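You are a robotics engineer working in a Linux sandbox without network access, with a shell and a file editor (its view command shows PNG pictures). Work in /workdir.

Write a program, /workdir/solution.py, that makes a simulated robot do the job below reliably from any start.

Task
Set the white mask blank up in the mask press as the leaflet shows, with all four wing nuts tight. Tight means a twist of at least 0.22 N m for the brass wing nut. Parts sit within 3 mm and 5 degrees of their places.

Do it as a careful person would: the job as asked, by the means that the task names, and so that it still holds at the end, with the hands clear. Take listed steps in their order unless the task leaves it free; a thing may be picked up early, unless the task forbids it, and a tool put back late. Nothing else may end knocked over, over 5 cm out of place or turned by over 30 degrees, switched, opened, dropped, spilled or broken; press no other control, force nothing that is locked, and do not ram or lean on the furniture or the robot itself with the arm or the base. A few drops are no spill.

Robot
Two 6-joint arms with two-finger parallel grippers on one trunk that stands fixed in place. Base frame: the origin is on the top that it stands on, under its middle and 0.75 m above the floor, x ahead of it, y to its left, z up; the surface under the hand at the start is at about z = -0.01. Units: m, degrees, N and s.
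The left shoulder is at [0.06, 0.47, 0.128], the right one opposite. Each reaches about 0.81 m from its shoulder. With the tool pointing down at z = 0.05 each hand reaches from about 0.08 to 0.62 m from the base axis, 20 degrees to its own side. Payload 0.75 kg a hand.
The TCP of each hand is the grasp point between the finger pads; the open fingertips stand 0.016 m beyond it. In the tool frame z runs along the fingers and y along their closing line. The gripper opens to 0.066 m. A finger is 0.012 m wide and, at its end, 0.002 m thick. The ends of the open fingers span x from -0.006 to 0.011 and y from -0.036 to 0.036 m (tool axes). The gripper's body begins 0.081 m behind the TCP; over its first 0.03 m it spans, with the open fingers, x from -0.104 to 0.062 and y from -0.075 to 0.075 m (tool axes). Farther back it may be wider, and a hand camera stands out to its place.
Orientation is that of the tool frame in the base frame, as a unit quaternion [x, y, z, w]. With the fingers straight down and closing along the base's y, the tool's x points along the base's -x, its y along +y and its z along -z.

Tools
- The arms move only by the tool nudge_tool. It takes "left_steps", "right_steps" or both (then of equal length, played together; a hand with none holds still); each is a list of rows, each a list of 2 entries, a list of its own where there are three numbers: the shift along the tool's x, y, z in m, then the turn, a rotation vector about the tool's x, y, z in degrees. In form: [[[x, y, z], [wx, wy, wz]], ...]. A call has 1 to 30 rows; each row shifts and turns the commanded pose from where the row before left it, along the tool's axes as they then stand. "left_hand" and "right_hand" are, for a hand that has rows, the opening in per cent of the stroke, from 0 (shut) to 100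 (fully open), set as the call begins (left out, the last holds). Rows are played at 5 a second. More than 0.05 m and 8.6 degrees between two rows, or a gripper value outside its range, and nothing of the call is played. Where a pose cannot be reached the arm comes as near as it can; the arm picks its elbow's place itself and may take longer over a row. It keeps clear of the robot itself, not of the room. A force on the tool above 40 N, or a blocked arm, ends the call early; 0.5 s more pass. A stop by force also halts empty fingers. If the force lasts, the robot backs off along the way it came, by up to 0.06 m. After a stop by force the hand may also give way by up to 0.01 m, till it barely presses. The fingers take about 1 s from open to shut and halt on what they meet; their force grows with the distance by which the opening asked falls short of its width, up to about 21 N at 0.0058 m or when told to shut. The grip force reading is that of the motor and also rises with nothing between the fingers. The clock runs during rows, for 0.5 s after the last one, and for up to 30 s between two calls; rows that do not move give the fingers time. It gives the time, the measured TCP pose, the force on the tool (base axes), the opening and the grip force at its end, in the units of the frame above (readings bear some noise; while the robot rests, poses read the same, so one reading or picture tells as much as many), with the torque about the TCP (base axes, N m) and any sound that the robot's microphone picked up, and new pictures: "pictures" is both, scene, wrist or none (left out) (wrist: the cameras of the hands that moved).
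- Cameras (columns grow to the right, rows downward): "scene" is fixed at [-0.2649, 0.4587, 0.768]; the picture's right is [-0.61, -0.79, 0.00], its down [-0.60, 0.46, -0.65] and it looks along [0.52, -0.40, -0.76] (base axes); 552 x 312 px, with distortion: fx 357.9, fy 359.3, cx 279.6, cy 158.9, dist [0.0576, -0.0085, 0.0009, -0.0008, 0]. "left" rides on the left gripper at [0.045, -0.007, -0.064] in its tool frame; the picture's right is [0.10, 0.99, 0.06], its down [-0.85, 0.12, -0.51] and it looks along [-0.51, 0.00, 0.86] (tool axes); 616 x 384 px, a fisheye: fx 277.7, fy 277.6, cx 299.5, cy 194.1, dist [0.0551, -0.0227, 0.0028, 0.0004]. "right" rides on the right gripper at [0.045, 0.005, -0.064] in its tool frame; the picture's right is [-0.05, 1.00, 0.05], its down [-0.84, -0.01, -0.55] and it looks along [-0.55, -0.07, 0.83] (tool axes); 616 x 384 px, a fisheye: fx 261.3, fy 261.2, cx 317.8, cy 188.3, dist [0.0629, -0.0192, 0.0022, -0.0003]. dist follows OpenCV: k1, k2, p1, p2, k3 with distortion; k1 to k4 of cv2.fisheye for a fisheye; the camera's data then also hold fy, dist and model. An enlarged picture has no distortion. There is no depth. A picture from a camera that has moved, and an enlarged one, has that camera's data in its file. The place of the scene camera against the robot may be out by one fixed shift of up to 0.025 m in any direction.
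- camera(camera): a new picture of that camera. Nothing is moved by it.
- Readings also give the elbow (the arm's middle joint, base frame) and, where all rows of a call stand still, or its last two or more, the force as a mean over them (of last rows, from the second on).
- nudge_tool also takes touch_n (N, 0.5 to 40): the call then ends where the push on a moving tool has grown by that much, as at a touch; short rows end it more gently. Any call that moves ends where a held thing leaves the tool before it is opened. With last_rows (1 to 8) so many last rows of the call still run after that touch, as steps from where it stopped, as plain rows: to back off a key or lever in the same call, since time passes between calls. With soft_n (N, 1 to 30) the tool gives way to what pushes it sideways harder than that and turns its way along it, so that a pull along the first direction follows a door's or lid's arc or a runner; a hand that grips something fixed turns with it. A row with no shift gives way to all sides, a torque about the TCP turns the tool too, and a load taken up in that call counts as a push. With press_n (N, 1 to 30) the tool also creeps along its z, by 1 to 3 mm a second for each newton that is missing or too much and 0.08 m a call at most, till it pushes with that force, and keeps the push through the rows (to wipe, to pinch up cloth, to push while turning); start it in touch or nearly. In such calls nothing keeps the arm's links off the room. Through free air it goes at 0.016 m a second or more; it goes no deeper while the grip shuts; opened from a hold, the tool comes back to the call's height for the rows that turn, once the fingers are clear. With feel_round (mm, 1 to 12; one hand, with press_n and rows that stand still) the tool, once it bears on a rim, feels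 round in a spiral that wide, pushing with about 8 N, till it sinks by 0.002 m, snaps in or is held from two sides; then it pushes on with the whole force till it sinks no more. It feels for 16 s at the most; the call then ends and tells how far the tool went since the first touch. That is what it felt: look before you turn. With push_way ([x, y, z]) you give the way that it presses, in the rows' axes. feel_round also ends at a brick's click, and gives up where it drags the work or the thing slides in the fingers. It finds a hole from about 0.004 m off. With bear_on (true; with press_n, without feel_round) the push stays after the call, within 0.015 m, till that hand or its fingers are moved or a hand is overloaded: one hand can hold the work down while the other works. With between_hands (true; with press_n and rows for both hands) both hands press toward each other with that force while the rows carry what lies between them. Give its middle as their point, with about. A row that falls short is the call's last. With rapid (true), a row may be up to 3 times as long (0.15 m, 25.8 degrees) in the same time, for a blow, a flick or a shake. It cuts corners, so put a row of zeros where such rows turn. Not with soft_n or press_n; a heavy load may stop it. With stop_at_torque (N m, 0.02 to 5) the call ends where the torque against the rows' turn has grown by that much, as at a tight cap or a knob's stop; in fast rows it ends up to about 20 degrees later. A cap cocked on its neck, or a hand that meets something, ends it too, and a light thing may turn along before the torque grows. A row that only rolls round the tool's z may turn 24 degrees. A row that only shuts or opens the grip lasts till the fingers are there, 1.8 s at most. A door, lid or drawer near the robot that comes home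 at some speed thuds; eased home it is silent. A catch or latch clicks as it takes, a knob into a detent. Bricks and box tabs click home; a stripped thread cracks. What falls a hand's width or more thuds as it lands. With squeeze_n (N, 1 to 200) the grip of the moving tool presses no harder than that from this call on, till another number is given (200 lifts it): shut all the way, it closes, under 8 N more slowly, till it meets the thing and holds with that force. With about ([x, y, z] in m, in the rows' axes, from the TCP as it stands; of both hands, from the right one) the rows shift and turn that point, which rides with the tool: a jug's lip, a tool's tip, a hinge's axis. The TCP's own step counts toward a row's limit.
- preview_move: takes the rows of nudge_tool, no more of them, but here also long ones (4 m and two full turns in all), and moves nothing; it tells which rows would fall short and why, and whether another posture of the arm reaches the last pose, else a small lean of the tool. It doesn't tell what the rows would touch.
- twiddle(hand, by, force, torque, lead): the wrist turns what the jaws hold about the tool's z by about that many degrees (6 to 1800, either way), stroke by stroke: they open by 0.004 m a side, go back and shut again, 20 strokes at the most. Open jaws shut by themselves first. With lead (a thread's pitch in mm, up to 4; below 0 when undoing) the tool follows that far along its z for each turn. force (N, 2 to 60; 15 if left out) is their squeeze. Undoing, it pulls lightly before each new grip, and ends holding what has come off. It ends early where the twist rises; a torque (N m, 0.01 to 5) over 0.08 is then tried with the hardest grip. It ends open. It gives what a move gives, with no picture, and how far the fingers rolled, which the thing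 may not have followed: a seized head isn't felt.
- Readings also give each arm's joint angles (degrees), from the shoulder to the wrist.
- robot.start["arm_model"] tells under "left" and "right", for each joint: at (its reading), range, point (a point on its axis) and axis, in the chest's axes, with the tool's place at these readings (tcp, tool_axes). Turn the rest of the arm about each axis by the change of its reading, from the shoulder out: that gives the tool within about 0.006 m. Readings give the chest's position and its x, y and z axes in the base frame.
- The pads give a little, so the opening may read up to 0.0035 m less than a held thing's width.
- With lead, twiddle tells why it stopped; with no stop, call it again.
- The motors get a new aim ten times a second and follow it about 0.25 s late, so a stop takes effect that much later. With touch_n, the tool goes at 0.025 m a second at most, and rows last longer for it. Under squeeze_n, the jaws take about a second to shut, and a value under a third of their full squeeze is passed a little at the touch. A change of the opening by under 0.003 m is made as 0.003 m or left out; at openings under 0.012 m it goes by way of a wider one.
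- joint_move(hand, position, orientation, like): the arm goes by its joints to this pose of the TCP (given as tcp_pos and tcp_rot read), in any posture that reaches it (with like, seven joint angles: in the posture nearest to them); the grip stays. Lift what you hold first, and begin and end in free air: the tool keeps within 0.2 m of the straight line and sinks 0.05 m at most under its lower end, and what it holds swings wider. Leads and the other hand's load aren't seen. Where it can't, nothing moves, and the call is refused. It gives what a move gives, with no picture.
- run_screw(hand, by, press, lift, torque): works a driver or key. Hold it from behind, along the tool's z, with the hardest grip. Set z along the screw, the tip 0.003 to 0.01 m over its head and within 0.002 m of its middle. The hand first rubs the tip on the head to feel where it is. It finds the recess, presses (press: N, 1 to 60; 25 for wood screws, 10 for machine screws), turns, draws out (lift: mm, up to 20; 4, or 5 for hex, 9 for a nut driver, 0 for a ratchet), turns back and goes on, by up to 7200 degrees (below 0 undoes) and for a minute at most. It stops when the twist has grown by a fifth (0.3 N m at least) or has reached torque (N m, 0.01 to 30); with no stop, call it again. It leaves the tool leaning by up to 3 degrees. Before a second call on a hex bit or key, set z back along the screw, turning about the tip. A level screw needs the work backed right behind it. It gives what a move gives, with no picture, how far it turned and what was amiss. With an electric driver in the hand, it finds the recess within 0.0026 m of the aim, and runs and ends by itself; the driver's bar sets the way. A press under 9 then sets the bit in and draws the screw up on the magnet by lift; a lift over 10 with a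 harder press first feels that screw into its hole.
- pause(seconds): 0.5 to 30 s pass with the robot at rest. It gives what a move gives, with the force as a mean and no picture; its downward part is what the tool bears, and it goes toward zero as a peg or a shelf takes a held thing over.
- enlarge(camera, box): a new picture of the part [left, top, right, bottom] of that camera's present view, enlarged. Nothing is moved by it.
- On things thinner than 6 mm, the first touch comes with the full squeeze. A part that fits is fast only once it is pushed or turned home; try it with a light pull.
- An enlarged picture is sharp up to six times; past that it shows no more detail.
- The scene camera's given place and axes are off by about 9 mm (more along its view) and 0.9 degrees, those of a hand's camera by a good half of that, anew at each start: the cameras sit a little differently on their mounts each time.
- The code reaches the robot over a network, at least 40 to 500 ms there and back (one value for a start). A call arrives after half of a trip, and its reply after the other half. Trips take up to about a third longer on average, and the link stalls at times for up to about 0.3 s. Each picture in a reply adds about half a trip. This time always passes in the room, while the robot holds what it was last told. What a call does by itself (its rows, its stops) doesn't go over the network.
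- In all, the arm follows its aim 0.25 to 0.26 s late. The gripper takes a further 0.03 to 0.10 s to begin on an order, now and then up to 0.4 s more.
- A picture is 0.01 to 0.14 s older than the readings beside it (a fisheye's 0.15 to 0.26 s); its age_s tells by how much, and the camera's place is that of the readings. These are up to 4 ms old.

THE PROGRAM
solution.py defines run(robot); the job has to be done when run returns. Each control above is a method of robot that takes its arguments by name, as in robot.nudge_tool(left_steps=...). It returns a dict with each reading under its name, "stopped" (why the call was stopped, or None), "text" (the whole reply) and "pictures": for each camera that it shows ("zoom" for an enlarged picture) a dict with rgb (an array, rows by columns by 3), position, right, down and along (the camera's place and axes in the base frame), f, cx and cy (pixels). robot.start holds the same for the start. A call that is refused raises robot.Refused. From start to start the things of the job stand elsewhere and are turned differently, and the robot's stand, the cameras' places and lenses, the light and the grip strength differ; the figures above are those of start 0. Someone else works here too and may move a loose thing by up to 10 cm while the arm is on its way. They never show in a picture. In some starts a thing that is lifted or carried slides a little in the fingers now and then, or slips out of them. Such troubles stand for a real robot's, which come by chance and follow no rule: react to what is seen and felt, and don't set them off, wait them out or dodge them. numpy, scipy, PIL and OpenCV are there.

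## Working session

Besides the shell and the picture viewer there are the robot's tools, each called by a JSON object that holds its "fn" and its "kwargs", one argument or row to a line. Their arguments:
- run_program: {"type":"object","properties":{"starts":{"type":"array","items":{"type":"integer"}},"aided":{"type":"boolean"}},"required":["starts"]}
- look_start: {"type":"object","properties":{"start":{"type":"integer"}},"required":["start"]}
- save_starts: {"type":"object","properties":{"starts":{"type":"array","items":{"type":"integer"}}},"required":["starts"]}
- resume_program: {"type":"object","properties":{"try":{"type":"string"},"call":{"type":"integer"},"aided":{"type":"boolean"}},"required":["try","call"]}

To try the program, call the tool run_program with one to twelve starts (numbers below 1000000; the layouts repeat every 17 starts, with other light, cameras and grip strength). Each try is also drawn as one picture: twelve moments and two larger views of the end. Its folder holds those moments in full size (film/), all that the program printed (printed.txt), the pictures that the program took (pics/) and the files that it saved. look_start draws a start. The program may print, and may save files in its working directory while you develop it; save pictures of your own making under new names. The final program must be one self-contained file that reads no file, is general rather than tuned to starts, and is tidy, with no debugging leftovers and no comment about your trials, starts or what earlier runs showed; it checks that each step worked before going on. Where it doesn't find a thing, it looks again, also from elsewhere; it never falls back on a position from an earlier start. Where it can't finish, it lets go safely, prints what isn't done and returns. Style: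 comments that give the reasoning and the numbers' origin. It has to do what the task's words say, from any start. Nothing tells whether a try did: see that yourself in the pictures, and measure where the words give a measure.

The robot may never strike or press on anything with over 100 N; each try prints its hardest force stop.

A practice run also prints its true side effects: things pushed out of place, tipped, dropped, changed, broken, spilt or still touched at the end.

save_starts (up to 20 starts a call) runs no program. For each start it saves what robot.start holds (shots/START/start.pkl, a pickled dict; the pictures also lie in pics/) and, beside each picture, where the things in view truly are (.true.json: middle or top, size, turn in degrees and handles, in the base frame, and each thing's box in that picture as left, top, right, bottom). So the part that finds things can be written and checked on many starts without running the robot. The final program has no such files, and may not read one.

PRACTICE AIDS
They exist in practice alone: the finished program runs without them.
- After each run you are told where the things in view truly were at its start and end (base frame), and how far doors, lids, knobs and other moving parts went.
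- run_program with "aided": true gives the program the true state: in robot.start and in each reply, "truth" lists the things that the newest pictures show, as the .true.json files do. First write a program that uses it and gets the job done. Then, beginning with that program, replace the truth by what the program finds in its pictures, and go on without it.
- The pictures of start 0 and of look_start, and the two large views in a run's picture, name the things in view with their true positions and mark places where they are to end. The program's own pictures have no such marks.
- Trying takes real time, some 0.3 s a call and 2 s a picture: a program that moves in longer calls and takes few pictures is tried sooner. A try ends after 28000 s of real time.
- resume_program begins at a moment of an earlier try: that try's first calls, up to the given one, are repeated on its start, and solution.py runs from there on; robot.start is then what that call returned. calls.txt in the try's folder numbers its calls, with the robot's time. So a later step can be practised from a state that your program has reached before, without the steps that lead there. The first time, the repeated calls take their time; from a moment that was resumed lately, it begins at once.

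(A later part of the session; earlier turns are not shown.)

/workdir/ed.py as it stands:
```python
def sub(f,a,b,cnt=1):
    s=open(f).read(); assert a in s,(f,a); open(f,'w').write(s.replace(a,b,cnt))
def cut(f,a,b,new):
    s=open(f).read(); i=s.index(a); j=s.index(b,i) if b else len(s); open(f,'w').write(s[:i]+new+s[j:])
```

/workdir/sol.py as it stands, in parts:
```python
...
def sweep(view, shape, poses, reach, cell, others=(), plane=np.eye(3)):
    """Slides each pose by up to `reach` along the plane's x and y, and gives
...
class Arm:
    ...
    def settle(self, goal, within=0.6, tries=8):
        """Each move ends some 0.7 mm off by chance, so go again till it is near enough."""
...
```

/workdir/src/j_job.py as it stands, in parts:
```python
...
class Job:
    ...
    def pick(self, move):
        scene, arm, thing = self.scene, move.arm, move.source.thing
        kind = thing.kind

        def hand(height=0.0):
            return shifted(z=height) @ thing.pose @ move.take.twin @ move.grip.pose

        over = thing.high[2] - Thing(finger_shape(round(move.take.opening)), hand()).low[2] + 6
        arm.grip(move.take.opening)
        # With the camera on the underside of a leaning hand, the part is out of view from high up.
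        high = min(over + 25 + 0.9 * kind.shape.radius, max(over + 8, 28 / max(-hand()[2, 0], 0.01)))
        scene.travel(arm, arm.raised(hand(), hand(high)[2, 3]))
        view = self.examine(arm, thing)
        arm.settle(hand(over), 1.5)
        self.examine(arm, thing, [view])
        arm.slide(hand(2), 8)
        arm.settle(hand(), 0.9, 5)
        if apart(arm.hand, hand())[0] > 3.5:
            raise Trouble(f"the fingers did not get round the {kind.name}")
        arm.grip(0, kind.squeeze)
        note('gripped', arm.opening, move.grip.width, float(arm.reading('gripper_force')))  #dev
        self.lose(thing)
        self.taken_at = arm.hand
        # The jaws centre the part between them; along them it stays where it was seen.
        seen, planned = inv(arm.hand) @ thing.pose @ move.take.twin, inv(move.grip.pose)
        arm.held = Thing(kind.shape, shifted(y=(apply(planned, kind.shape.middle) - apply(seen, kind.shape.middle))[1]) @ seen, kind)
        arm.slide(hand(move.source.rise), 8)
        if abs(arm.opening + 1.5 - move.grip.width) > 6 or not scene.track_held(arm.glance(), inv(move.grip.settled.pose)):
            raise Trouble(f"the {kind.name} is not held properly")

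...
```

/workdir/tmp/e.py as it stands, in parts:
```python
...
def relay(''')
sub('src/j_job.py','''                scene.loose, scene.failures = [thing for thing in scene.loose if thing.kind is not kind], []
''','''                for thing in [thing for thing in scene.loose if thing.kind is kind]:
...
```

```bash
cd /workdir && cat src/g_scene.py
```

```text
# ---------------------------------------------------------------------------
# The scene: what stands where, how to look at it and how to move through it.
# ---------------------------------------------------------------------------

# From 0.32 m above these spots the cameras see all of the table that the arms reach.
SPOTS = [(400, 350), (170, 350), (170, 120), (400, 120), (400, -350), (170, -350), (170, -120), (400, -120)]


def richest_run(values):
    """The first and last index of the stretch with the greatest sum."""
    sums = np.cumsum(values)
    last = np.argmax(sums - np.minimum.accumulate(sums))
    return [np.argmin(sums[:last + 1]), last]


def spun(T, middle, angles):
    """A pose turned about the upright through its middle by each of the angles."""
    return [about(apply(T, middle), (0, 0, angle)) @ T for angle in angles]


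def facing(direction):
    """Axes whose z runs along a direction."""
    return rot(swing(UP * np.sign(direction[2]), direction))


class Scene:
    def __init__(self, robot):
        self.arms = [Arm(robot, name) for name in ("left", "right")]
        self.calibration = Calibration(self.arms)
        # Until the press is found, a block as tall as its studs stands in for all that is on the table.
        self.unknown = [Thing(box((90, -520, 0), (700, 520, 125)), np.eye(4))]
        self.leaflet = Thing(loft([upright(np.array([(440, 0), (700, 0), (700, 280), (540, 280)]), y)
                                   for y in (450, -450)], 40), np.eye(4))
        # The robot's own body: the trunk, which leans back from a hinge on a round foot, and the arms' feet.
        trunk = loft([at_height(circle(60, 12) - (back, 0), z) for back, z in ((0, 110), (120, 500))], 25)
        self.fixtures = [Thing(prism(circle(96, 12), -15, 25, 12) + prism(circle(70, 12), 25, 110, 15) + trunk, np.eye(4))]
        foot = prism(circle(214, 8), -15, 20, 12).moved(turned(z=22.5)) + prism(circle(170, 16), 20, 190, 20)
        self.fixtures += [Thing(foot, shifted(*arm.shoulder[:2])) for arm in self.arms]
        self.press = Thing(press_shape(), shifted(270))
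        self.board, self.kinds, self.loose, self.fitted = None, [], [], []
        self.failures = []             # hand poses at which a move went wrong
        # A roll and a lean for each round of a search: from one side a part may be hidden, or glint.
        self.sides = zip(itertools.cycle((60, -60, 150, 20, -120)), itertools.cycle((0, -15, 20, 5)))

    # Moving.

    def obstacles(self, *but):
        things = [self.press, *self.fitted, *self.loose, self.leaflet, *self.fixtures, *self.unknown]
        return [thing for thing in things if thing not in but]

    def room(self, bulk, hand, far=25.0, but=None):
        """How far things that ride on a hand would keep from everything else."""
        for thing in bulk:
            far = Thing(thing.shape, hand @ thing.pose).gap(self.obstacles(but), far)
        return far

    def route(self, arm, ends, bulk, but=None):
        """The lowest way between two hand poses that draws clear of things as it leaves
        them: straight, over the top, or by way of the arm's own side to roll there."""
        rooms = [self.room(bulk, end, but=but) for end in ends]
        slack = min(-2.5, arm.slack(ends[0]) - 1)
        for detour, height in itertools.product((0, 0.4, 1), (0, 110, 150, 190, 230, 270)):
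            up, down = ([arm.joints_for(blend(end, arm.raised(end, height), share)) for share in (0, 0.5, 1)]
                        for end in ends)
            aside = [q + detour * (arm.joints_for(arm.home) - q) * (1, 1, 1, 1, 1, 0) for q in (up[-1], down[-1])]
            corners = up + aside + down[::-1]
            path = [b for a, b in zip(corners, corners[1:]) if abs(b - a).max() > 0.01] or corners[-1:]
            hands = (arm.hand_at(q) for a, b in zip(corners[:1] + path, path)
                     for q in np.linspace(a, b, 2 + int(norm((b - a) / (2.5, 2.5, 3, 7, 7, 15))))[1:])
            for hand in hands:
                need = min(18, *(room - 3 + 0.15 * norm((hand - end)[:2, 3]) for room, end in zip(rooms, ends)))
                if self.room(bulk, hand, need + 1, but) < need or arm.slack(hand) < slack:
                    break
            else:
                return path
        return None

    def go(self, arm, goal):
        if not (path := self.route(arm, (arm.hand, goal), arm.bulk(arm.opening, arm.held))):
            raise Trouble(f"the {arm.name} arm has no clear way")
        arm.follow(path, pace=25 if arm.held else 40)

    def travel(self, arm, goal):
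        """Only one arm works at a time; the other waits at its side of the table."""
        for other in self.arms:
            if other is not arm:
                self.park(other)
        self.go(arm, goal)

    def park(self, arm):
        if apart(arm.hand, arm.home)[0] > 40:
            self.go(arm, arm.home)

    def visit(self, arm, target, distance, roll=None, lean=0, side=0):
        """Goes where the camera shows the target just over the fingertips; gives whether it could.

        `lean` tips the fingers away from the shoulder, `side` across that, and `roll` is about them."""
        outward = heading(target - arm.shoulder)
        roll = arm.rolled if roll is None else roll
        spot = arm.mount[:3, 3] + distance * spin(1, -14)[:, 2]
        changes = itertools.product((0, 10, 20, 30, 45, -10, -20), (0, 45, -45, 90, -90, 135, -135, 180), (0, 30, 60))
        for tip, turn, back in sorted(changes, key=lambda c: abs(c[0]) + abs(c[1]) / 8 + c[2] / 2):
            hand = (pose(target, spin(2, outward) @ spin(1, -lean - tip) @ spin(0, side)) @ DOWN
                    @ turned(z=roll + turn) @ pose(-spot - back * UP))
            if arm.slack(hand) > 6 and self.room(arm.bulk(arm.opening, arm.held), hand) > 20:
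                with contextlib.suppress(Trouble):
                    self.travel(arm, hand)
                    return True
                break
        return False

    # Calibrating.

    def fit_press(self, view, poses, reach, cell):
        """The best fit of the bare press near any of the poses. Only its eyes tell which way round it stands."""
        shape, spread = self.press.shape, (10, 10, 10, 3, 3, 3)
        T = Fit([view], shape, sweep(view, shape, poses, reach, cell)[0][1], 6, spread).pose
        return max((Fit([view], shape, T @ twin, 2, spread) for twin in (np.eye(4), HALF_TURN)), key=lambda fit: fit.score)

    def find_press(self):
        shape = self.press.shape
        for y, arm in itertools.product((0, 150, -150), self.arms[::-1]):
            self.visit(arm, np.array([270.0, y, 30]), 340, 0)
            view = arm.look()
            poses = [pose((270, y, z), (0, 0, yaw)) for z in (-25, 0, 25) for yaw in range(0, 180, 4)]
            T = sweep(view, shape, poses, 150, 3.0)[0][1]
            fit = self.fit_press(view, spun(T, shape.middle, range(-4, 5)), 10, 1.5)
            show('first', view, self.press.shape, fit)  #dev
            if fit.score > 0.48:
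                return self.press.put(fit.pose)
        raise Trouble("the press was not found")

    def calibrate(self, arm):
        """Roll, lean, side and distance all vary, so that every joint's offset shows."""
        stations = [(0, 5, 0, 330), (-70, 10, -20, 260), (-150, 25, 10, 300), (-30, 40, 0, 230),
                    (70, 15, 22, 290), (150, 0, -10, 240), (40, 0, 0, 190)]
        whites = []
        for roll, lean, side, distance in stations:
            if not self.visit(arm, self.press.middle, distance, roll, lean, side):
                continue
            view, doubt = arm.zoom(self.press.corners), 8 if len(whites) < 3 else 2
            fit = self.fit_press(view, spun(self.press.pose, self.press.shape.middle, range(-doubt, doubt + 1)), 6 * doubt, 2.0)
            show('calib', view, self.press.shape, fit)  #dev
            if fit.score > 0.5 and self.calibration.add(view, fit):
                x, y = view.project(apply(fit.pose, (0, 25, DOME_TOP))).clip(3, view.size - 4).astype(int)
                whites.append(view.image[y - 3:y + 4, x - 3:x + 4].mean((0, 1)))
                self.press = Thing(press_shape().moved(np.eye(4), self.scale), self.calibration.press)
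        if len(whites) < 5 or np.median(self.calibration.strain[-len(whites):]) > 5:
            raise Trouble(f"the {arm.name} arm could not be calibrated")
        arm.tint = np.median([white - white[1] for white in whites], 0)

    # Finding things.

    @property
    def scale(self):
        return self.calibration.scale

    @property
    def level(self):
        """The height of the board's top."""
        return self.press.pose[2, 3] + PLATE_FOOT

    def hiders(self, *but):
        held = [Thing(arm.held.shape, arm.hand @ arm.held.pose) for arm in self.arms if arm.held]
        return [thing for thing in (self.press, *self.fitted, *self.loose, *held) if thing not in but]

    def missing(self, kind):
        known = [*self.loose, *self.fitted, *(arm.held for arm in self.arms if arm.held)]
        return kind.count - sum(thing.kind is kind for thing in known)

    def landing(self, view, pixel, height):
        """Where a pixel's ray comes within `height` of the table or of what stands on it."""
        eye, ray = view.camera[:3, 3], view.ray(pixel)
        points = np.linspace(eye, eye + ray * (self.level - BOARD / 2 + height - eye[2]) / min(ray[2], -0.2), 200)
        for thing in self.hiders():
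            if thing.shape.radius > 70:
                inside = thing.shape.clearance(apply(thing.back, points - height * UP), 1) < 0
                points = points[:inside.argmax() + 1] if inside.any() else points
        return points[-1]

    def blobs(self, view, kind):
        """The places of patches with a kind's colour and about its size.
        Stricter bounds on the colour part a thing from shadows round it."""
        eye, sizes = view.camera[:3, 3], np.sort(np.ptp(kind.shape.corners, axis=0))
        known = view.outline([view.fingers, *(thing for thing in self.hiders() if thing.kind is kind)], 2)
        # Dark lines and the shadows along edges are thinner than a collar.
        thinnest = cv2.getStructuringElement(cv2.MORPH_ELLIPSE, (6, 6) if kind.round else (1, 1))
        found = []
        for bound in (0, 0.12, 0.24, 0.36, 0.48):
            mask = cv2.morphologyEx((kind.colour(*view.channels) > bound) & ~known, cv2.MORPH_CLOSE, np.ones((3, 3)))
            _, _, stats, centres = cv2.connectedComponentsWithStats(cv2.morphologyEx(mask, cv2.MORPH_OPEN, thinnest))
            for (*_, width, height, area), centre in zip(stats[1:], centres[1:]):
                if area > 15 and view.covers(centre, 14) and view.ray(centre)[2] < -0.75:
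                    place = self.landing(view, centre, kind.shape.middle[2] * 0.8)
                    pixel = norm(place - eye) / view.focus[0]
                    oddity = (abs(math.log(area * pixel ** 2 / (0.8 * sizes[0] * sizes[2])))
                              + max(0, max(width, height) * pixel / kind.shape.radius - 2.4))
                    if oddity < 1.9 and not any(t.hides(place[None], eye, -1) for t in (self.leaflet, *self.fixtures)):
                        found.append((oddity, place))
        places = [place for _, place in sorted(found, key=lambda item: item[0])]
        return [place for k, place in enumerate(places)
                if all(norm(place - better) > 0.3 * kind.shape.radius + 6 for better in places[:k])]

    def recognise(self, view, kind, poses, reach, others, lenient=False):
        """The part's best fit near any of the poses, or None if it is not there."""
        cell = max(kind.cell, reach / 55)
        fits = []
        for _, T in sweep(view, kind.shape, poses, reach, cell):
            if len(fits) < 4 and all(apart(T, fit.pose)[1] > 14 for fit in fits):
                for off in (5 * cell, 2 * kind.cell):
                    fit = Fit([view], kind.shape, T, off, (10, 10, 4, 8, 8, 10), others)
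                    T = fit.pose
                fit.score *= self.plausible(view, kind, fit, others)
                fits.append(fit)
        best = max(fits, key=lambda fit: fit.score)
        show('rec_' + kind.name[-3:] + fmt([f.score for f in fits]).replace(' ', '_'), view, kind.shape, best, others)  #dev
        # The few edges of a small part are sooner met by chance.
        return best if best.score > (0.6 if lenient or kind.shape.radius > 50 else 0.74) else None

    def plausible(self, view, kind, fit, others):
        """From 0 to 1: whether enough of a fitted part is in sight, and in its own colour."""
        in_sight = min(1, 1.8 * fit.count / max(1, len(showing(kind.shape, fit.pose, view.camera[:3, 3]))))
        if kind.colour is None:
            return in_sight
        inside = view.outline([Thing(kind.shape, fit.pose)], 0) & ~view.outline([view.fingers])
        return in_sight * min(1, 1.5 * (inside & (kind.colour(*view.channels) > 0)).sum() / max(1, inside.sum()))

    def enlist(self, kind, fit):
        """Notes a part that was found, unless it is known already."""
        if fit:
            thing = Thing(kind.shape, fit.pose, kind)
            if all(norm(thing.middle - other.middle) > 14 for other in self.hiders() if other.kind is kind):
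                self.loose.append(thing)
                note('FOUND', kind.name, thing.middle, ps(thing.pose))  #dev

    def scan(self, view, spot, thorough):
        """Looks through a wide picture round a spot for the parts that are missing."""
        for kind in sorted(filter(self.missing, self.kinds), key=lambda kind: -kind.shape.radius):
            shape, reach = kind.shape, 8 + 0.35 * kind.shape.radius
            if kind.colour:
                hints = [sweep(view, shape, kind.resting(place, place[2] - 0.8 * shape.middle[2]), reach, 2 * kind.cell)[0]
                         for place in self.blobs(view, kind)]
            else:                      # white and wood tell nothing here
                hints = sweep(view, shape, kind.resting(spot, self.level - 2), 170, 3.0)[:1]
            note('hints', kind.name, [h[0] for h in hints])  #dev
            for score, T in sorted(hints, key=lambda hint: -hint[0])[:6]:
                if self.missing(kind) and score > (0.4 if thorough else 0.7 if kind.round else 0.5):
                    hint = Thing(shape, T)
                    close = view.arm.zoom(hint.middle + at_height(oblong(2, 2), 0) * (shape.radius + 8))
                    self.enlist(kind, self.recognise(close, kind, kind.resting(hint.middle, hint.low[2]), reach, self.hiders()))

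    def search(self, kinds, near=None):
        """Goes over the table, up to three times, till all parts of these kinds are found."""
        spots = SPOTS if near is None else sorted(SPOTS + [near[:2]], key=lambda spot: norm(spot - near[:2]))
        for _ in range(3):
            roll, lean = next(self.sides)
            for spot in spots:
                if not any(map(self.missing, kinds)):
                    return
                self.look_over(spot, roll, lean, thorough=True)

    def look_over(self, spot, roll=0, lean=0, thorough=False):
        spot = np.append(spot, self.level)
        arm = self.nearest(spot)
        self.visit(arm, spot, 320, roll + heading(spot - arm.shoulder), lean)
        view = arm.look()
        self.scan(view, spot, thorough)
        return view

    def survey(self):
        self.calibration, self.loose = Calibration(self.arms), []
        self.press = Thing(press_shape(), shifted(270))
        for arm in self.arms:
            arm.anchor()
            arm.grip(STROKE)
            self.park(arm)
        self.find_press()
        for arm in self.arms[::-1]:
            self.calibrate(arm)
        report_calibration(self)  #dev
        self.kinds = make_kinds(self.scale)
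        self.find_leaflet()
        self.find_board([self.look_over(spot) for spot in SPOTS])
        self.search(self.kinds)
        self.unknown = []

    def find_board(self, views, cell=3.0):
        """The board's edge is a step that fingers and parts must keep off. It is
        the rectangle that best parts the bluish floor from the wooden one."""
        xs, ys = np.arange(-220, 220, cell), np.arange(-520, 520, cell)
        grid = at_height(np.dstack(np.meshgrid(xs + 300, ys)).reshape(-1, 2), self.level)
        warmth, nearest = np.zeros(len(grid)), np.full(len(grid), 450.0)
        for view in views:
            pixels, distance = view.project(grid), norm(grid - view.camera[:3, 3], axis=1)
            x, y = pixels.clip(0, view.size - 1).round().astype(int).T
            taken = view.outline([view.fingers, *self.hiders()])
            better = view.covers(pixels) & (taken[y, x] == 0) & (distance < nearest)
            warmth[better] = ((view.image[y, x] - view.arm.tint) @ (1, 0, -1))[better]
            nearest[better] = distance[better]
        seen = nearest < 450
        votes = (seen * np.sign(np.percentile(warmth[seen], (15, 85)).mean() - warmth)).reshape(len(ys), -1)
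        best = -np.inf
        for yaw in np.arange(-20, 20, 0.5):
            level = cv2.warpAffine(votes, cv2.getRotationMatrix2D((220 / cell, 520 / cell), yaw, 1), votes.shape[::-1])
            columns = richest_run(level[abs(ys) < 300].sum(0))
            rows = richest_run(level[:, slice(*columns)].sum(1))
            if (total := level[slice(*rows), slice(*columns)].sum()) > best:
                best = total
                self.board = Thing(box(*zip(xs[columns], ys[rows], (-BOARD, 0))), pose((300, 0, self.level), (0, 0, yaw)))
        note('board', self.board.middle, np.ptp(self.board.shape.corners, axis=0), ps(self.board.pose))  #dev

    def off_board(self, points):
        """How far points are outside the board's outline; below 0 inside it."""
        corners = self.board.shape.corners[:, :2]
        local = apply(self.board.back, points)[..., :2]
        return np.maximum(corners.min(0) - local, local - corners.max(0)).max(-1)

    def nearest(self, point):
        return min(self.arms, key=lambda arm: norm(point - arm.shoulder))

    def find_leaflet(self):
        """Parts may lie close in front of it. If it is not found, the wall that stands in for it stays."""
        shape = leaflet_shape()
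        for arm, y in zip(self.arms * 2, (120, -60, 280, -200)):
            if self.visit(arm, np.array([540.0, y, 110]), 380, 0, 25, -20 * arm.side):
                view = arm.look()
                poses = [pose((570, y, self.level - BOARD), (0, 0, yaw)) for yaw in range(-30, 31, 2)]
                fit = Fit([view], shape, sweep(view, shape, poses, 200, 4.0)[0][1], 10, (20, 20, 3, 1, 3, 5))
                show('leaflet', view, shape, fit)  #dev
                if fit.score > 0.6 and fit.count > 60:
                    self.leaflet = Thing(shape, fit.pose)
                    return

    # Keeping track.

    def track_press(self, view, reach=20):
        """Brings the press's pose up to date, as it stands loose. The parts on it
        show best where it is; its own edges then take out their play."""
        press, held = self.press, self.hiders(self.press, *self.fitted)
        whole = sum((thing.shape.moved(press.back @ thing.pose) for thing in self.fitted), press.shape)
        fit = Fit([view], whole, press.pose, 2.5, (3, 3, 0.5, 0.1, 0.1, 1.5), held)
        if fit.score < 0.66:
            T = sweep(view, whole, spun(press.pose, whole.middle, np.linspace(-0.4, 0.4, 41) * reach), reach, 1 + reach / 70, held)[0][1]
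            T = Fit([view], whole, T, 5, (5, 5, 0.5, 0.1, 0.1, 3), held).pose
            fit = max(fit, Fit([view], whole, T, 2.5, (3, 3, 0.5, 0.1, 0.1, 1.5), held), key=lambda fit: fit.score)
        show('whole', view, whole, fit, held)  #dev
        if fit.count < 30:             # too little of it shows to tell
            return
        if fit.score < 0.55:
            raise Trouble("the press is no longer where it was")
        before = press.pose  #dev
        self.move_press(fit.pose)
        fit = Fit([view], press.shape, press.pose, 1, (0.7, 0.7, 0.3, 0.05, 0.05, 0.3), self.hiders(press))
        self.move_press(fit.pose)
        show('press', view, press.shape, fit, self.hiders(press))  #dev
        note('  press moved', step_of(inv(before) @ press.pose))  #dev

    def refind_press(self):
        """From well above, so that it is found even if someone has moved it."""
        for arm, roll in itertools.product(self.arms, (0, 80)):
            with contextlib.suppress(Trouble):
                if self.visit(arm, self.press.middle, 290, roll):
                    return self.track_press(arm.zoom(self.press.corners, 80), 130)
        raise Trouble("the press was not found again")

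    def move_press(self, T):
        """It can only slide and turn on its board."""
        T = self.press.pose @ stepped(step_of(self.press.back @ T) * (1, 1, 0, 0, 0, 1))
        for thing in self.fitted:
            thing.put(T @ self.press.back @ thing.pose)
        self.press.put(T)

    def track_held(self, view, *guesses):
        """Measures where a part sits in the fingers, as it may have slid or swung; gives whether it could."""
        held, hand = view.arm.held, view.hand

        def fitted(T):
            return Fit([view], held.shape, T, 2, (2, 0.5, 2, 2, 8, 4), [self.press], hand[:3, :3])

        fit = max((fitted(hand @ T) for T in (held.pose, *guesses)), key=lambda fit: fit.score)
        if fit.score < 0.8:
            sight = unit(apply(hand, held.middle) - view.camera[:3, 3])
            poses = [pose(depth * sight) @ hand @ about((4, 0, 13), (0, angle, 0)) @ held.pose
                     for depth in (0, -4, 4, 8) for angle in range(-32, 33, 4)]
            found = sweep(view, held.shape, poses, 10, min(held.kind.cell, 1), plane=facing(sight))
            fit = max(fit, *(fitted(T) for _, T in found[:3]), key=lambda fit: fit.score)
        show('held', view, held.shape, fit)  #dev
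        if fit.score < 0.55 or fit.count < 20:
            return False
        note('  held moved', apply(inv(hand) @ fit.pose, held.shape.middle) - held.middle, rotvec(inv(hand) @ fit.pose @ held.back))  #dev
        held.put(inv(hand) @ fit.pose)
        return True
```

```bash
cd /workdir && cat src/e_arm.py src/i_nuts.py
```

```text
# ---------------------------------------------------------------------------
# An arm. "Read" poses are what the motors tell; "hand" poses are where the
# tool truly is, that is, after the joint offsets that the calibration finds.
# ---------------------------------------------------------------------------

STROKE = 66.0
STILL = [[0, 0, 0], [0, 0, 0]]


class Trouble(Exception):
    """A step did not work out."""


def spin(axis, degrees):
    """A rotation about x, y or z (0, 1, 2); quicker than the general form."""
    c, s = math.cos(math.radians(degrees)), math.sin(math.radians(degrees))
    return np.array([[[1, 0, 0], [0, c, -s], [0, s, c]],
                     [[c, 0, s], [0, 1, 0], [-s, 0, c]],
                     [[c, -s, 0], [s, c, 0], [0, 0, 1]]][axis])


def row_of(T):
    return [(T[:3, 3] / 1000).tolist(), rotvec(T).tolist()]


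def camera_pose(picture):
    axes = np.column_stack([picture["right"], picture["down"], picture["along"]])
    return pose(1000 * np.array(picture["position"]), Rotation.from_matrix(axes).as_matrix())


class Arm:
    def __init__(self, robot, name):
        self.robot, self.name, self.reply = robot, name, robot.start
        model = robot.start["arm_model"][name]
        shoulder, elbow, wrist = 1000 * np.array(model["point"])[[1, 3, 5]]
        self.side = np.sign(model["axis"][0][2])
        self.shoulder = shoulder + np.round(1000 * np.array(robot.start["chest position"]))
        self.upper, self.fore = norm(elbow - shoulder), norm(wrist - elbow)
        self.tool = norm(1000 * np.array(model["tcp"]) - wrist)
        outward = spin(2, self.side * model["at"][0])[:, 0]
        self.crook = heading([(elbow - shoulder)[2], (elbow - shoulder) @ outward]) - model["at"][1]
        self.limits = np.delete(model["range"], 2, 0).T          # the third joint is a dummy
        picture = robot.start["pictures"][name]
        self.given_mount = inv(self.read) @ camera_pose(picture)
        self.offsets, self.stand, self.mount = np.zeros(6), np.eye(4), self.given_mount
        self.palm = palm_shape(self.given_mount)
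        self.wide = View(self, picture)
        self.home = shifted(280, self.shoulder[1], 220) @ DOWN
        self.command = None            # the pose that the robot's rows go on from
        self.adrift = True             # whether a stop has made that pose uncertain
        self.trim = np.zeros((2, 6))   # learnt lag of each joint, going down and going up
        self.tint = np.zeros(3)        # how its camera shows white
        self.held = None               # a Thing, with its pose in the hand

    # Readings.

    def reading(self, key):
        return np.array(self.reply[f"{self.name}_{key}"])

    @property
    def read(self):
        return pose(1000 * self.reading("tcp_pos"), Rotation.from_quat(self.reading("tcp_rot")).as_matrix())

    @property
    def opening(self):
        return 1000 * float(self.reading("width"))

    @property
    def joints(self):
        return self.inverse(self.read)

    @property
    def hand(self):
        return self.hand_at(self.joints)

    @property
    def rolled(self):
        return self.side * self.joints[5]

    def joints_at(self, picture):
        """A picture's pose has one more digit than the other readings."""
        return self.inverse(camera_pose(picture) @ inv(self.given_mount))

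    # Kinematics.

    def forward(self, q):
        base = spin(2, self.side * q[0])
        fore = base @ spin(1, q[1] + q[2] - 90)
        tool = fore @ spin(0, self.side * q[3]) @ spin(1, q[4]) @ spin(0, self.side * q[5]) @ spin(1, 90)
        wrist = self.shoulder + self.upper * base @ spin(1, q[1] + self.crook)[:, 2] + self.fore * fore[:, 0]
        return pose(wrist + self.tool * tool[:, 2], tool)

    def inverse(self, T):
        """The joints for a read pose, elbow up; too far away, the arm comes out straight."""
        wrist = T[:3, 3] - self.tool * T[:3, 2] - self.shoulder
        far = (wrist @ wrist - self.upper ** 2 - self.fore ** 2) / (2 * self.upper * self.fore)
        bend = math.acos(min(1, max(-1, far)))
        lift = heading([self.upper + self.fore * math.cos(bend), self.fore * math.sin(bend)])
        q2 = heading([wrist[2], math.hypot(*wrist[:2])]) - lift - self.crook
        q3 = math.degrees(bend) + self.crook
        M = (spin(2, heading(wrist)) @ spin(1, q2 + q3 - 90)).T @ T[:3, :3] @ spin(1, -90)
        q4, q6 = heading([-M[2, 0], M[1, 0]]), heading([M[0, 2], M[0, 1]])
        q5 = heading([M[0, 0], math.hypot(M[1, 0], M[2, 0])])
        return np.array([self.side * heading(wrist), q2, q3, self.side * q4, q5, self.side * q6])

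    def burden(self, q):
        """The weight's lever on each joint, in m, taking the arm as one mass in the hand."""
        elbow = self.upper * math.sin(math.radians(q[1] + self.crook))
        fore = spin(1, q[1] + q[2] - 90)
        rolled = fore @ spin(0, self.side * q[3])
        lever = np.cross(rolled @ spin(1, q[4])[:, 0], -UP) * self.tool / 3
        outer = 0.8 * self.fore * fore[0, 0] + lever[1]
        return np.array([0, 1.3 * elbow + outer, outer, self.side * lever @ fore[:, 0], lever @ rolled[:, 1], 0]) / 1000

    def hand_at(self, q):
        return self.stand @ self.forward(q + self.offsets)

    def joints_for(self, hand):
        return self.inverse(inv(self.stand) @ hand) - self.offsets

    def slack(self, hand):
        """By how many degrees a pose keeps off joint limits, a straight elbow and a straight wrist."""
        q = self.joints_for(hand)
        return min(*(q - self.limits[0] - 3), *(self.limits[1] - q - 3), q[2] - self.crook - 12, q[4] - 12)

    def raised(self, hand, height):
        """A pose lifted to this height, and drawn in or tipped as far as the joints need."""
        if height <= hand[2, 3]:
            return hand
        hand = shifted(z=height - hand[2, 3]) @ hand
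        wrist = apply(hand, (0, 0, -self.tool)) - self.shoulder
        excess = norm(wrist[:2]) - math.sqrt((0.98 * (self.upper + self.fore)) ** 2 - wrist[2] ** 2)
        q = self.joints_for(shifted(*-max(excess, 0) * unit(wrist[:2])) @ hand)
        return self.hand_at(q.clip(self.limits[0] + 3, self.limits[1] - 3))

    def stretched(self, hand, most):
        """A pose tipped about the fingertips, by `most` degrees at most, till it is within reach."""
        tips = apply(hand, (4, 0, 15))
        across = unit(np.cross(tips - self.shoulder, UP))
        poses = (about(tips, angle * across) @ hand for angle in range(most + 1))
        return next((T for T in poses if most and self.slack(T) > 3), hand)

    def bulk(self, opening, load):
        """The fingers, the rest of the hand and its load, as things in the hand's frame."""
        return [Thing(finger_shape(round(opening)), np.eye(4)), Thing(self.palm, np.eye(4)), *filter(None, [load])]

    def allows(self, hand):
        """Asks the robot whether it would go to a pose, as it keeps its own distance from its body."""
        path = [*np.linspace(self.joints, self.joints_for(self.home), 5)]
        descent = [self.joints_for(blend(self.raised(hand, 170), hand, share)) for share in np.linspace(0, 1, 15)]
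        path += [*np.linspace(path[-1], descent[0], 5)[1:-1], *descent]
        poses = [self.command] + [self.forward(self.aim(q, 0)) for q in path]
        rows = [row_of(inv(a) @ b) for a, b in zip(poses, poses[1:])]
        return "body" not in self.robot.preview_move(**{f"{self.name}_steps": rows})["text"]

    # Motion.

    def aim(self, q, way):
        """The command that brings the joints to q when they move `way` (-1 to 1).

        They sag in step with their burden and trail by their friction, which
        at the shoulder alone makes up to 16 mm between going up and down."""
        burden = self.burden(q)
        sag = -np.array([0, 2.2, 2.7, 2.0, 2.0, 0]) * burden
        friction = np.array([0.22, 0.25, 0.15, 0.06, 0.1, 0.35]) + 0.75 * abs(burden)
        return q + sag + friction * way + (self.trim[0] * (1 - way) + self.trim[1] * (1 + way)) / 2

    def anchor(self):
        """Rows are relative; this move on the spot tells what they are relative to."""
        self.command, self.adrift = self.forward(self.aim(self.joints, 0)), False
        self.reply = self.robot.joint_move(
            hand=self.name, position=(self.command[:3, 3] / 1000).tolist(), like=self.reading("joint angles").tolist(),
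            orientation=Rotation.from_matrix(self.command[:3, :3]).as_quat().tolist())

    def play(self, rows, **options):
        """Plays rows; gives whether all of them ran."""
        self.reply = self.robot.nudge_tool(**{f"{self.name}_steps": rows}, **options)
        if self.reply["stopped"] or "short" in self.reply["text"]:
            note('STOP', self.reply["stopped"], [l for l in self.reply["text"].split('\n') if 'short' in l])  #dev
            self.command, self.adrift = self.forward(self.aim(self.joints, 0)), True
            return False
        for shift, turn in rows:
            self.command = self.command @ pose(1000 * np.array(shift), turn)
        return True

    def rows_along(self, path, pace):
        """Rows through a list of joint vectors, at `pace` mm and 7.5 degrees a row at most."""
        rows, at, command = [], self.joints, self.command
        for goal in path:
            way = np.clip((goal - at) / 0.08, -1, 1)
            coarse = [self.forward(q) for q in np.linspace(at, goal, 7)]
            count = math.ceil(6 * max(max(np.divide(apart(*pair), (pace, 7.5))) for pair in zip(coarse, coarse[1:])))
            for q in np.linspace(at, goal, max(count, 1) + 1)[1:]:
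                following = self.forward(self.aim(q, way))
                parts = math.ceil(max(np.divide(apart(command, following), (49, 8.5))) + 1e-9)
                for share in range(parts, 0, -1):
                    step = stepped(step_of(inv(command) @ blend(command, following, 1 / share)))
                    rows.append(row_of(step))
                    command = command @ step
            at = goal
        return rows, way

    def follow(self, path, pace=30.0, free=True, **options):
        """Moves through joint vectors. In `free` air, what is left over trims later moves."""
        rows, way = self.rows_along(path, pace)
        for first in range(0, len(rows), 30):
            if not self.play(rows[first:first + 30], **options):
                raise Trouble(f"the {self.name} arm was stopped")
        STOPS.append((self.name, free, self.held is not None, path[-1], way, self.inverse(self.command), self.joints, len(rows)))  #dev
        if free:
            self.trim += 0.4 * np.clip(path[-1] - self.joints, -0.8, 0.8) * np.array([1.3 - way, 1.3 + way]) / 2.3

    def line(self, goal):
        """The joint vectors along a straight way to a hand pose."""
        count = math.ceil(max(np.divide(apart(self.hand, goal), (15, 8))) + 1e-9)
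        return [self.joints_for(blend(self.hand, goal, k / count)) for k in range(1, count + 1)]

    def slide(self, goal, pace=15.0, free=True):
        if self.slack(goal) < -2:
            raise Trouble(f"the {self.name} arm does not reach")
        self.follow(self.line(goal), pace, free)

    def settle(self, goal, within=0.6, tries=8):
        """Each move ends some 0.7 mm off by chance, so go again till it is near enough."""
        for n in range(tries):
            self.slide(goal)
            miss = apply(self.hand, (0, 0, 15)) - apply(goal, (0, 0, 15))
            if norm(miss * (1, 1, 0.6)) < within:
                break
        note('settle', n + 1, miss)  #dev

    def relax(self):
        """Takes the friction's allowance out of the command, which would make the hand creep on."""
        self.play([row_of(inv(self.command) @ self.forward(self.aim(self.joints, 0)))])

    def roll(self, angle, pace=23.0, **options):
        """Turns the wrist alone; clockwise, seen from above, is positive."""
        count = math.ceil(abs(angle) / pace + 1e-9)
        return self.play([[[0, 0, 0], [0, 0, angle / count]]] * count, **options)

    def grip(self, opening, squeeze=200):
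        """Sets the jaws and gives them the time to get there."""
        rows = [STILL] * (2 + int(abs(opening - self.opening) / 12) + 4 * (squeeze < 200))
        self.play(rows, **{f"{self.name}_hand": float(np.clip(100 * opening / STROKE, 0, 100))}, squeeze_n=squeeze)

    # Pictures.

    def look(self):
        """The whole fisheye picture; a row of rest first, as pictures are up to 0.26 s old."""
        self.play([STILL], pictures="wrist")
        return View(self, self.reply["pictures"][self.name])

    def zoom(self, points, margin=12):
        """An enlarged picture of the square that holds the points, as far as it can."""
        self.play([STILL])
        size = self.wide.size
        pixels = self.wide.pixels(apply(inv(self.hand @ self.mount), points)).clip(0, size)
        half = int(np.clip(np.ptp(pixels, axis=0).max() / 2 + margin, 52, size[1] / 2))
        x, y = np.clip((pixels.min(0) + pixels.max(0)) / 2, half, size - half).astype(int).tolist()
        reply = self.robot.enlarge(camera=self.name, box=[x - half, y - half, x + half, y + half])
        return View(self, reply["pictures"]["zoom"])

    def glance(self):
        """A picture of the fingertips and all round them."""
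        return self.zoom([self.hand[:3, 3]], 200)
# ---------------------------------------------------------------------------
# Turning a wing nut. A pinch slips at not much more than the twist that is
# asked for, so the fingers stand on both sides of the wings and push them
# round like a fork, half a turn at a time.
# ---------------------------------------------------------------------------

PITCH = 1.25                           # of an M8 thread
THREAD = 5.2                           # a nut that is slipped on stops this far over its collar
LASH = 30                              # degrees of roll before the fingers meet the wings
TWIST = 0.45                           # N m by the motor; its gears may lose a quarter, and 0.22 are asked for


class Wrench:
    """An arm at work on one nut."""

    def __init__(self, scene, seat):
        self.scene, self.seat, self.nut = scene, seat, seat.part
        # Any narrower, and a finger could get into the notch between the wings and hook one.
        self.fork = Grip((0, 0, 9 * scene.scale), 23 * scene.scale, yaw=-20, pinch=(0, 0, 15))
        self.turned, self.tight = 0.0, False
        self.idle = [0.16]             # N m that the wrist reads while the nut runs freely
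        _, self.arm, self.end = max(((self.merit(arm, end), arm, end) for arm in scene.arms for end in range(80, 161, 10)),
                                    key=lambda choice: choice[0])

    def merit(self, arm, end):
        """How well an arm does strokes that end at this roll: the hand's bracket swings wide."""
        hands = [self.hand(arm, roll) for roll in np.linspace(end - 250, end, 11)]
        slack = min(map(arm.slack, hands))
        return slack if slack < 0 else min(slack, 25) + 4 * min(Thing(arm.palm, hand).gap(self.scene.obstacles()) for hand in hands)

    def hand(self, arm, roll):
        """The hand with the wrist's axis on the nut, at a roll of the wrist."""
        hand = self.nut.pose @ self.fork.pose
        return hand @ turned(z=roll - arm.side * arm.joints_for(hand)[5])

    @property
    def start(self):
        """The roll at which the fork goes over the wings, 70 to 250 degrees before the strokes' end."""
        wings = self.arm.side * self.arm.joints_for(self.nut.pose @ self.fork.pose)[5]
        return self.end - 70 - (self.end - 70 - wings) % 180

    def sight(self):
        """Measures where the nut is and how its wings stand."""
        nut = self.nut
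        view = self.arm.zoom(nut.corners, 40)
        T = sweep(view, nut.shape, spun(nut.pose, nut.shape.middle, range(-90, 90, 5)), 10, nut.kind.cell)[0][1]
        fit = Fit([view], nut.shape, T, 2, (3, 3, 1.5, 0.05, 0.05, 5))
        show('nut', view, nut.shape, fit)  #dev
        note('  nut at', step_of(inv(self.seat.at()) @ fit.pose)[:3], 'off', heading((nut.back @ fit.pose)[:3, 0]))  #dev
        if fit.score < 0.6:
            raise Trouble("a wing nut is not seen on its stud")
        self.turned -= heading((nut.back @ fit.pose)[:3, 0])
        nut.put(fit.pose)

    def engage(self, offset):
        """Puts the fork over the wings, with the nut `offset` along the tool's x."""
        arm = self.arm
        arm.roll(self.start - arm.rolled)
        goal = self.hand(arm, self.start) @ shifted(-offset)
        note('  engage miss', step_of(inv(goal) @ arm.hand))  #dev
        if norm((inv(goal) @ arm.hand)[:3, 3] * (1, 1, 0.6)) > 1.8:
            arm.settle(goal, 1.2, 5)
            arm.relax()
        arm.grip(self.fork.width)

    def release(self, rolled):
        """Backs the fork off, opens it, and sees how far the nut has followed a roll."""
        angle = max(rolled - LASH, 0)
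        self.turned += angle
        self.nut.put(self.nut.pose @ pose(-UP * PITCH * angle / 360, -UP * angle))
        self.arm.roll(-LASH)
        self.arm.grip(WINGSPAN * self.scene.scale + 16)
        if self.arm.adrift:
            self.arm.anchor()
        self.sight()

    def stroke(self, angle, pace):
        """Runs the nut on by up to half a turn; gives whether it is still free."""
        arm = self.arm
        self.engage(0)
        start = arm.rolled
        free = arm.roll(min(min(angle, 180) + LASH, self.end - start), pace, stop_at_torque=0.2)
        note('NUT stroke', arm.rolled - start, arm.opening, arm.reading('wrist_force'), arm.reading('wrist_torque'))  #dev
        if free:
            self.idle.append(arm.reading("wrist_torque")[2])
        self.release(arm.rolled - start)
        return free

    def pull_up(self):
        """Raises the twist in small steps; gives whether it came to TWIST with the nut down on its collar."""
        arm, twist = self.arm, 0.0
        self.engage(4)                 # the fingers' middle, so that both wings are pushed alike
        start = arm.rolled
        arm.roll(LASH - 5)
        out = []  #dev
        while twist < TWIST and arm.rolled < min(start + 95, self.end + 8):
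            arm.roll(np.clip((TWIST - twist) / 0.06, 2.5, 8))        # the twist grows by up to 0.06 N m a degree
            twist = arm.reading("wrist_torque")[2] - np.median(self.idle)
            out.append(f'{arm.rolled - start:.0f}:{twist:.2f}')  #dev
        before = self.turned  #dev
        w, F = arm.opening, arm.reading('wrist_force')  #dev
        self.release(arm.rolled - start)
        note('NUT pull', ' '.join(out), 'w', w, F, 'turned', self.turned - before, self.turned / 360)  #dev
        return twist >= TWIST and self.nut.pose[2, 3] < self.seat.at(2.5 - THREAD)[2, 3]

    def turn(self, total, pace):
        """Turns the nut till it is tight or has come to `total` degrees since it was slipped on."""
        scene, arm = self.scene, self.arm
        arm.grip(STROKE)
        scene.travel(arm, arm.raised(self.hand(arm, self.start), self.nut.high[2] + 40))
        scene.track_press(arm.glance())
        self.sight()
        arm.slide(shifted(z=2) @ self.hand(arm, self.start), 8)
        free = not self.tight
        while free and total - self.turned > 15:
            free = self.stroke(total - self.turned, pace)
        self.tight = not free and self.pull_up()
        arm.slide(arm.raised(arm.hand, self.nut.high[2] + 40), 8)
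        scene.track_press(arm.glance())
```

```bash
cd /workdir && cat src/a_geometry.py dev.py
```

```text
import contextlib
import copy
import itertools
import math
from collections import namedtuple
from functools import cached_property, lru_cache, partial

import cv2
import numpy as np
from scipy.optimize import least_squares
from scipy.spatial import ConvexHull
from scipy.spatial.transform import Rotation

cv2.setNumThreads(1)

# ---------------------------------------------------------------------------
# Geometry. Lengths are in mm and angles in degrees; poses are 4 x 4 matrices.
# ---------------------------------------------------------------------------

UP = np.array([0.0, 0.0, 1.0])
norm = np.linalg.norm


def rot(vector):
    """The rotation matrix of a rotation vector."""
    return cv2.Rodrigues(np.radians(np.asarray(vector, float)))[0]


def rotvec(matrix):
    skew = np.array([matrix[2, 1] - matrix[1, 2], matrix[0, 2] - matrix[2, 0], matrix[1, 0] - matrix[0, 1]])
    angle = heading([np.trace(matrix[:3, :3]) - 1, norm(skew)])
    return angle * unit(skew) if angle < 170 else Rotation.from_matrix(matrix[:3, :3]).as_rotvec(degrees=True)


def pose(place=(0, 0, 0), turn=(0, 0, 0)):
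    """A pose from a place and a rotation vector or matrix."""
    T = np.eye(4)
    T[:3, :3] = turn if np.ndim(turn) == 2 else rot(turn)
    T[:3, 3] = place
    return T


def turned(x=0.0, y=0.0, z=0.0):
    return pose(turn=(x, y, z))


def shifted(x=0.0, y=0.0, z=0.0):
    return pose((x, y, z))


def inv(T):
    return pose(-T[:3, :3].T @ T[:3, 3], T[:3, :3].T)


def apply(T, points):
    return np.asarray(points, float) @ T[:3, :3].T + T[:3, 3]


def about(point, turn):
    """The motion that turns about a point."""
    return pose(point, turn) @ pose(-np.asarray(point, float))


def unit(v):
    return v / (norm(v, axis=-1, keepdims=True) + 1e-12)


def angle_between(a, b):
    return float(np.degrees(np.arccos(np.clip(unit(a) @ unit(b), -1, 1))))


def swing(a, b):
    """The shortest turn from direction a to direction b."""
    return unit(np.cross(a, b)) * angle_between(a, b)


def heading(v):
    return math.degrees(math.atan2(v[1], v[0]))


def tilt(T):
    return angle_between(T[:3, 2], UP)


def apart(A, B):
    """The distance and the angle between two poses."""
    return norm(A[:3, 3] - B[:3, 3]), norm(rotvec(A[:3, :3].T @ B[:3, :3]))


def blend(A, B, share):
    """The pose part of the way from A to B."""
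    turn = rotvec(A[:3, :3].T @ B[:3, :3])
    return pose(A[:3, 3] + share * (B[:3, 3] - A[:3, 3]), A[:3, :3] @ rot(share * turn))


def step_of(T):
    """A pose as six numbers: its shift and its rotation vector."""
    return np.r_[T[:3, 3], rotvec(T)]


def stepped(step):
    return pose(step[:3], step[3:])
# ---- development aids (never in the final file) ----
import pickle, time, os, traceback
np.set_printoptions(precision=2, suppress=True, linewidth=220)
STOPS = []; NV = [0]; T0 = time.time(); LOG = [None]; TRUTH = {}; SAVE = [True]; CALLS = [0]
def fmt(a):
    if isinstance(a, float): return f'{a:.2f}'
    if isinstance(a, (list, tuple)): return '[' + ' '.join(fmt(x) for x in a) + ']'
    return str(a)
def note(*a):
    line = f'{time.time()-T0:4.0f}s c{CALLS[0]} ' + ' '.join(fmt(x) for x in a)
    if not SAVE[0]: return print(line) if SAVE[0] is not None else None
    if LOG[0] is None: LOG[0] = open('log.txt', 'w', buffering=1)
    LOG[0].write(line + '\n')
def ps(T): return f'{T[:3,3].round(1)} yaw {heading(T[:3,0]):.1f} tilt {tilt(T):.1f}'
def overlay(view, shape, T, others=(), im=None, col=(0, 255, 0)):
    im = view.rgb[:, :, ::-1].copy() if im is None else im
    f = view.fingers
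    E = showing(shape, T, view.camera[:3, 3], list(others) + ([] if f.shape is shape else [f]))
    for p in view.project(apply(T, E[:, 0])).clip(-999, 1999): cv2.circle(im, tuple(int(x * 16) for x in p), 14, col, -1, cv2.LINE_AA, 4)
    return im
def show(tag, view, shape, fit, others=()):
    note(f'v{view.n} {tag} {view.arm.name[0]} score {fit.score:.2f} n {fit.count}', ps(fit.pose))
    if SAVE[0]: cv2.imwrite(f'o{view.n:03d}_{tag}.jpg', overlay(view, shape, fit.pose, others))
_vinit = View.__init__
def vinit(self, arm, picture):
    _vinit(self, arm, picture); self.n = NV[0]; NV[0] += 1
    if SAVE[0]:
        d = {k: v for k, v in picture.items() if k != 'rgb'}
        d['jpg'] = cv2.imencode('.jpg', picture['rgb'][:, :, ::-1], [cv2.IMWRITE_JPEG_QUALITY, 97, cv2.IMWRITE_JPEG_SAMPLING_FACTOR, cv2.IMWRITE_JPEG_SAMPLING_FACTOR_444])[1]
        pickle.dump((d, arm.name, {k: v for k, v in arm.reply.items() if k != 'pictures'}, arm.offsets, arm.stand, arm.mount), open(f'v{self.n:03d}.pkl', 'wb'))
View.__init__ = vinit
def report_calibration(scene):
    c = scene.calibration
    for a, x in zip(scene.arms, c.state[:36].reshape(2, 3, 6)): note('CAL', a.name, *x)
    note('CAL scale', f'{c.scale:.4f}', ps(c.press), 'strain', c.strain.round(1))
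    if SAVE[0]: pickle.dump((c.state, c.first_guess, None, [(s[0].name, *s[1:]) for s in c.sightings]), open('cal.pkl', 'wb'))
class Spy:
    def __init__(s, robot):
        s._r = robot; s.start = robot.start; s.Refused = robot.Refused
        st = dict(robot.start); st['pictures'] = {k: v for k, v in st['pictures'].items() if k != 'scene'}
        pickle.dump(st, open('start.pkl', 'wb'))
    def __getattr__(s, name):
        def call(**k):
            r = getattr(s._r, name)(**k); CALLS[0] += 1
            for t in r.get('truth') or []: TRUTH[t['name'], tuple(t['centre'])] = t
            if 'sound' in r['text'].lower() or 'heard' in r['text'].lower(): note('SOUND', [l for l in r['text'].split('\n') if 'sound' in l.lower() or 'heard' in l.lower()])
            return r
        return call
def devrun(fn):
    def run(robot):
        try: fn(Spy(robot))
        except Exception: note(traceback.format_exc()); print(traceback.format_exc()[-900:])
        pickle.dump(STOPS, open('stops.pkl', 'wb')); note('END cpu', time.process_time())
    return run
if 'run' in globals(): run = devrun(run)
def compare(scene):
    """found things against the practice truth"""
    names = {'eye block': 'block', 'mask': 'mask blank', 'top mould': 'mould', 'clamp bar': 'bar', 'collar': 'collar', 'wing nut': 'nut'}
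    for t in scene.loose:
        c = [x for x in TRUTH.values() if names[t.kind.name] in x['name']]
        if c:
            x = min(c, key=lambda x: norm(np.array(x['centre']) * 1e3 - t.middle))
            note('CMP', t.kind.name, (t.middle - np.array(x['centre']) * 1e3).round(), 'yaw', round(heading(t.pose[:3, 0]) - x['yaw']), 'tilt', round(tilt(t.pose)), x['tilt'])
def checkpoint(job):
    """all that is needed to go on from this call with resume_program"""
    s = job.scene; c = s.calibration; K = lambda t: t and (s.kinds.index(t.kind), t.pose)
    d = dict(arms=[dict(given_mount=a.given_mount, command=a.command, trim=a.trim, tint=a.tint) for a in s.arms], held=[K(a.held) for a in s.arms],
             cal={k: v for k, v in vars(c).items() if k not in ('arms', 'sightings')}, sightings=[(x[0].name, *x[1:]) for x in c.sightings], scale=s.scale, press=s.press.pose,
             leaflet=(s.leaflet.shape.edges, s.leaflet.shape.solids, s.leaflet.pose), board=(s.board.shape.edges, s.board.shape.solids, s.board.pose),
             loose=[K(t) for t in s.loose], fitted=[K(t) for t in s.fitted], start=pickle.load(open('start.pkl', 'rb')), calls=CALLS[0])
    pickle.dump(d, open(f'cp{CALLS[0]}.pkl', 'wb')); note('CHECKPOINT', CALLS[0])
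def restore(robot, path):
    d = pickle.load(open(path, 'rb')); now = robot.start; robot.start = d['start']; job = Job(robot); s = job.scene; c = s.calibration; CALLS[0] = d['calls']
    if SAVE[0]: pickle.dump(d['start'], open('start.pkl', 'wb'))
    c.scale = d['scale']; s.kinds = make_kinds(s.scale); K = lambda x: x and Thing(s.kinds[x[0]].shape, x[1], s.kinds[x[0]])
    for a, x, h in zip(s.arms, d['arms'], d['held']): vars(a).update(x); a.held = K(h)
    vars(c).update(d['cal']); c.sightings = [(s.arms[x[0] == 'right'], *x[1:]) for x in d['sightings']]; c.use(c.state)
    s.press = Thing(press_shape().moved(np.eye(4), s.scale), d['press']); s.unknown = []
    s.leaflet, s.board = (Thing(Shape([d[k][0]], d[k][1]), d[k][2]) for k in ('leaflet', 'board'))
    s.loose, s.fitted = [K(x) for x in d['loose']], [K(x) for x in d['fitted']]
    if SAVE[0]:
        r = robot.pause(seconds=0.5)
        for a in s.arms: a.reply = r
    return job
```

```bash
cd /workdir && python3 - <<'E'
from ed import *
sub('src/g_scene.py','''        if fit.score < 0.66:
            T = sweep(view, whole''','''        in_sight = fit.count
        if fit.score < 0.66:
            T = sweep(view, whole''')
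sub('src/g_scene.py','''        if fit.count < 30:             # too little of it shows to tell
            return
        if fit.score < 0.55:
            raise''','''        if fit.count < 30 or (in_sight < 50 and fit.score < 0.66):         # too little of it shows to tell
            return
        if fit.score < 0.55:
            raise''')
sub('src/j_job.py','arm.settle(hand(), 0.9, 5)','arm.settle(hand(), 0.9)')
E
grep -n "whole" runs/040_start49/log.txt | awk '{print $7,$9}' | tr '\n' ';' | cut -c1-1500; echo; grep -h -B12 -A3 "did not get round" runs/040_start48/log.txt | cut -c1-200
```

```text
score n;score n;score n;score n;score n;score n;score n;score n;score n;score n;score n;score n;score n;score n;score n;score n;score n;score n;score n;score n;score n;score n;score n;score n;score n;score n;score n;score n;score n;score n;score n;score n;score n;score n;score n;score n;score n;score n;score n;score n;score n;score n;score n;0.84 79;0.87 71;0.83 63;0.81 104;0.85 105;0.83 91;0.83 77;0.86 163;0.89 81;0.84 79;0.83 68;0.78 129;0.76 150;0.77 138;0.76 128;0.75 220;0.73 125;0.80 106;0.85 94;0.74 218;0.81 150;0.74 199;0.83 104;0.73 139;0.78 191;0.82 113;0.84 127;0.81 115;0.78 143;0.83 104;0.85 99;0.79 204;0.80 195;0.85 139;0.86 136;0.76 131;0.75 131;0.83 110;0.82 100;0.79 232;0.82 203;0.88 140;0.86 129;0.75 131;0.75 131;0.83 105;0.82 102;0.81 251;0.81 219;0.84 142;0.86 137;0.79 125;0.80 121;0.87 107;0.83 112;0.77 238;0.78 210;0.83 150;0.85 137;0.81 124;0.80 132;0.84 109;0.78 108;0.83 247;0.80 214;0.80 159;0.83 141;0.80 123;0.80 125;0.78 109;0.80 111;0.80 251;0.82 147;0.82 182;0.81 99;0.80 124;0.73 135;0.85 114;0.83 113;0.70 125;0.74 123;0.80 103;0.81 99;

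 333s c247 v57 press l score 0.95 n 220 [251.8 -50.1   4. ] yaw -86.2 tilt 0.2
 333s c247   press moved [-0.29 -0.1   0.   -0.   -0.    0.03]
 333s c247 v57 seated l score 0.86 n 108 [250.  -86.4  20.7] yaw -75.5 tilt 0.1
 333s c247 SEATED eye block [-0.07 -0.46 -0.04 -0.21  0.08  0.61] 0.86
 333s c247 CHECKPOINT 247
 333s c247 PLAN mask left 1.50 from [383. 175.  23.] to [251.6 -50.1  54.4] yaw -86.2 tilt 0.2 seat w 47.65 lean 0.00 0.54 0.96
 338s c251 v58 rec_ask[0.92] l score 0.92 n 230 [382.8 175.3   1.6] yaw 98.5 tilt 1.1
 338s c251   examine [0.19 0.21 0.37] 0.92 [382.8 175.3   1.6] yaw 98.5 tilt 1.1
 340s c252 settle 1 [ 0.21 -0.04  0.29]
 342s c254 v59 near l score 0.83 n 204 [382.8 175.4   1.9] yaw 98.6 tilt 0.9
 342s c254   examine [-0.08  0.01  0.21] 0.87 [382.8 175.4   1.8] yaw 98.6 tilt 1.0
 350s c260 settle 5 [-1.63  2.28 -5.89]
 350s c260 TROUBLE the fingers did not get round the mask
 358s c266 v60 whole l score 0.82 n 503 [251.3 -50.1   4. ] yaw -86.1 tilt 0.2
 358s c266 v60 press l score 0.84 n 536 [251.4 -50.1   4.1] yaw -86.1 tilt 0.2
 358s c266   press moved [ 0.01 -0.41 -0.   -0.   -0.    0.02]
```

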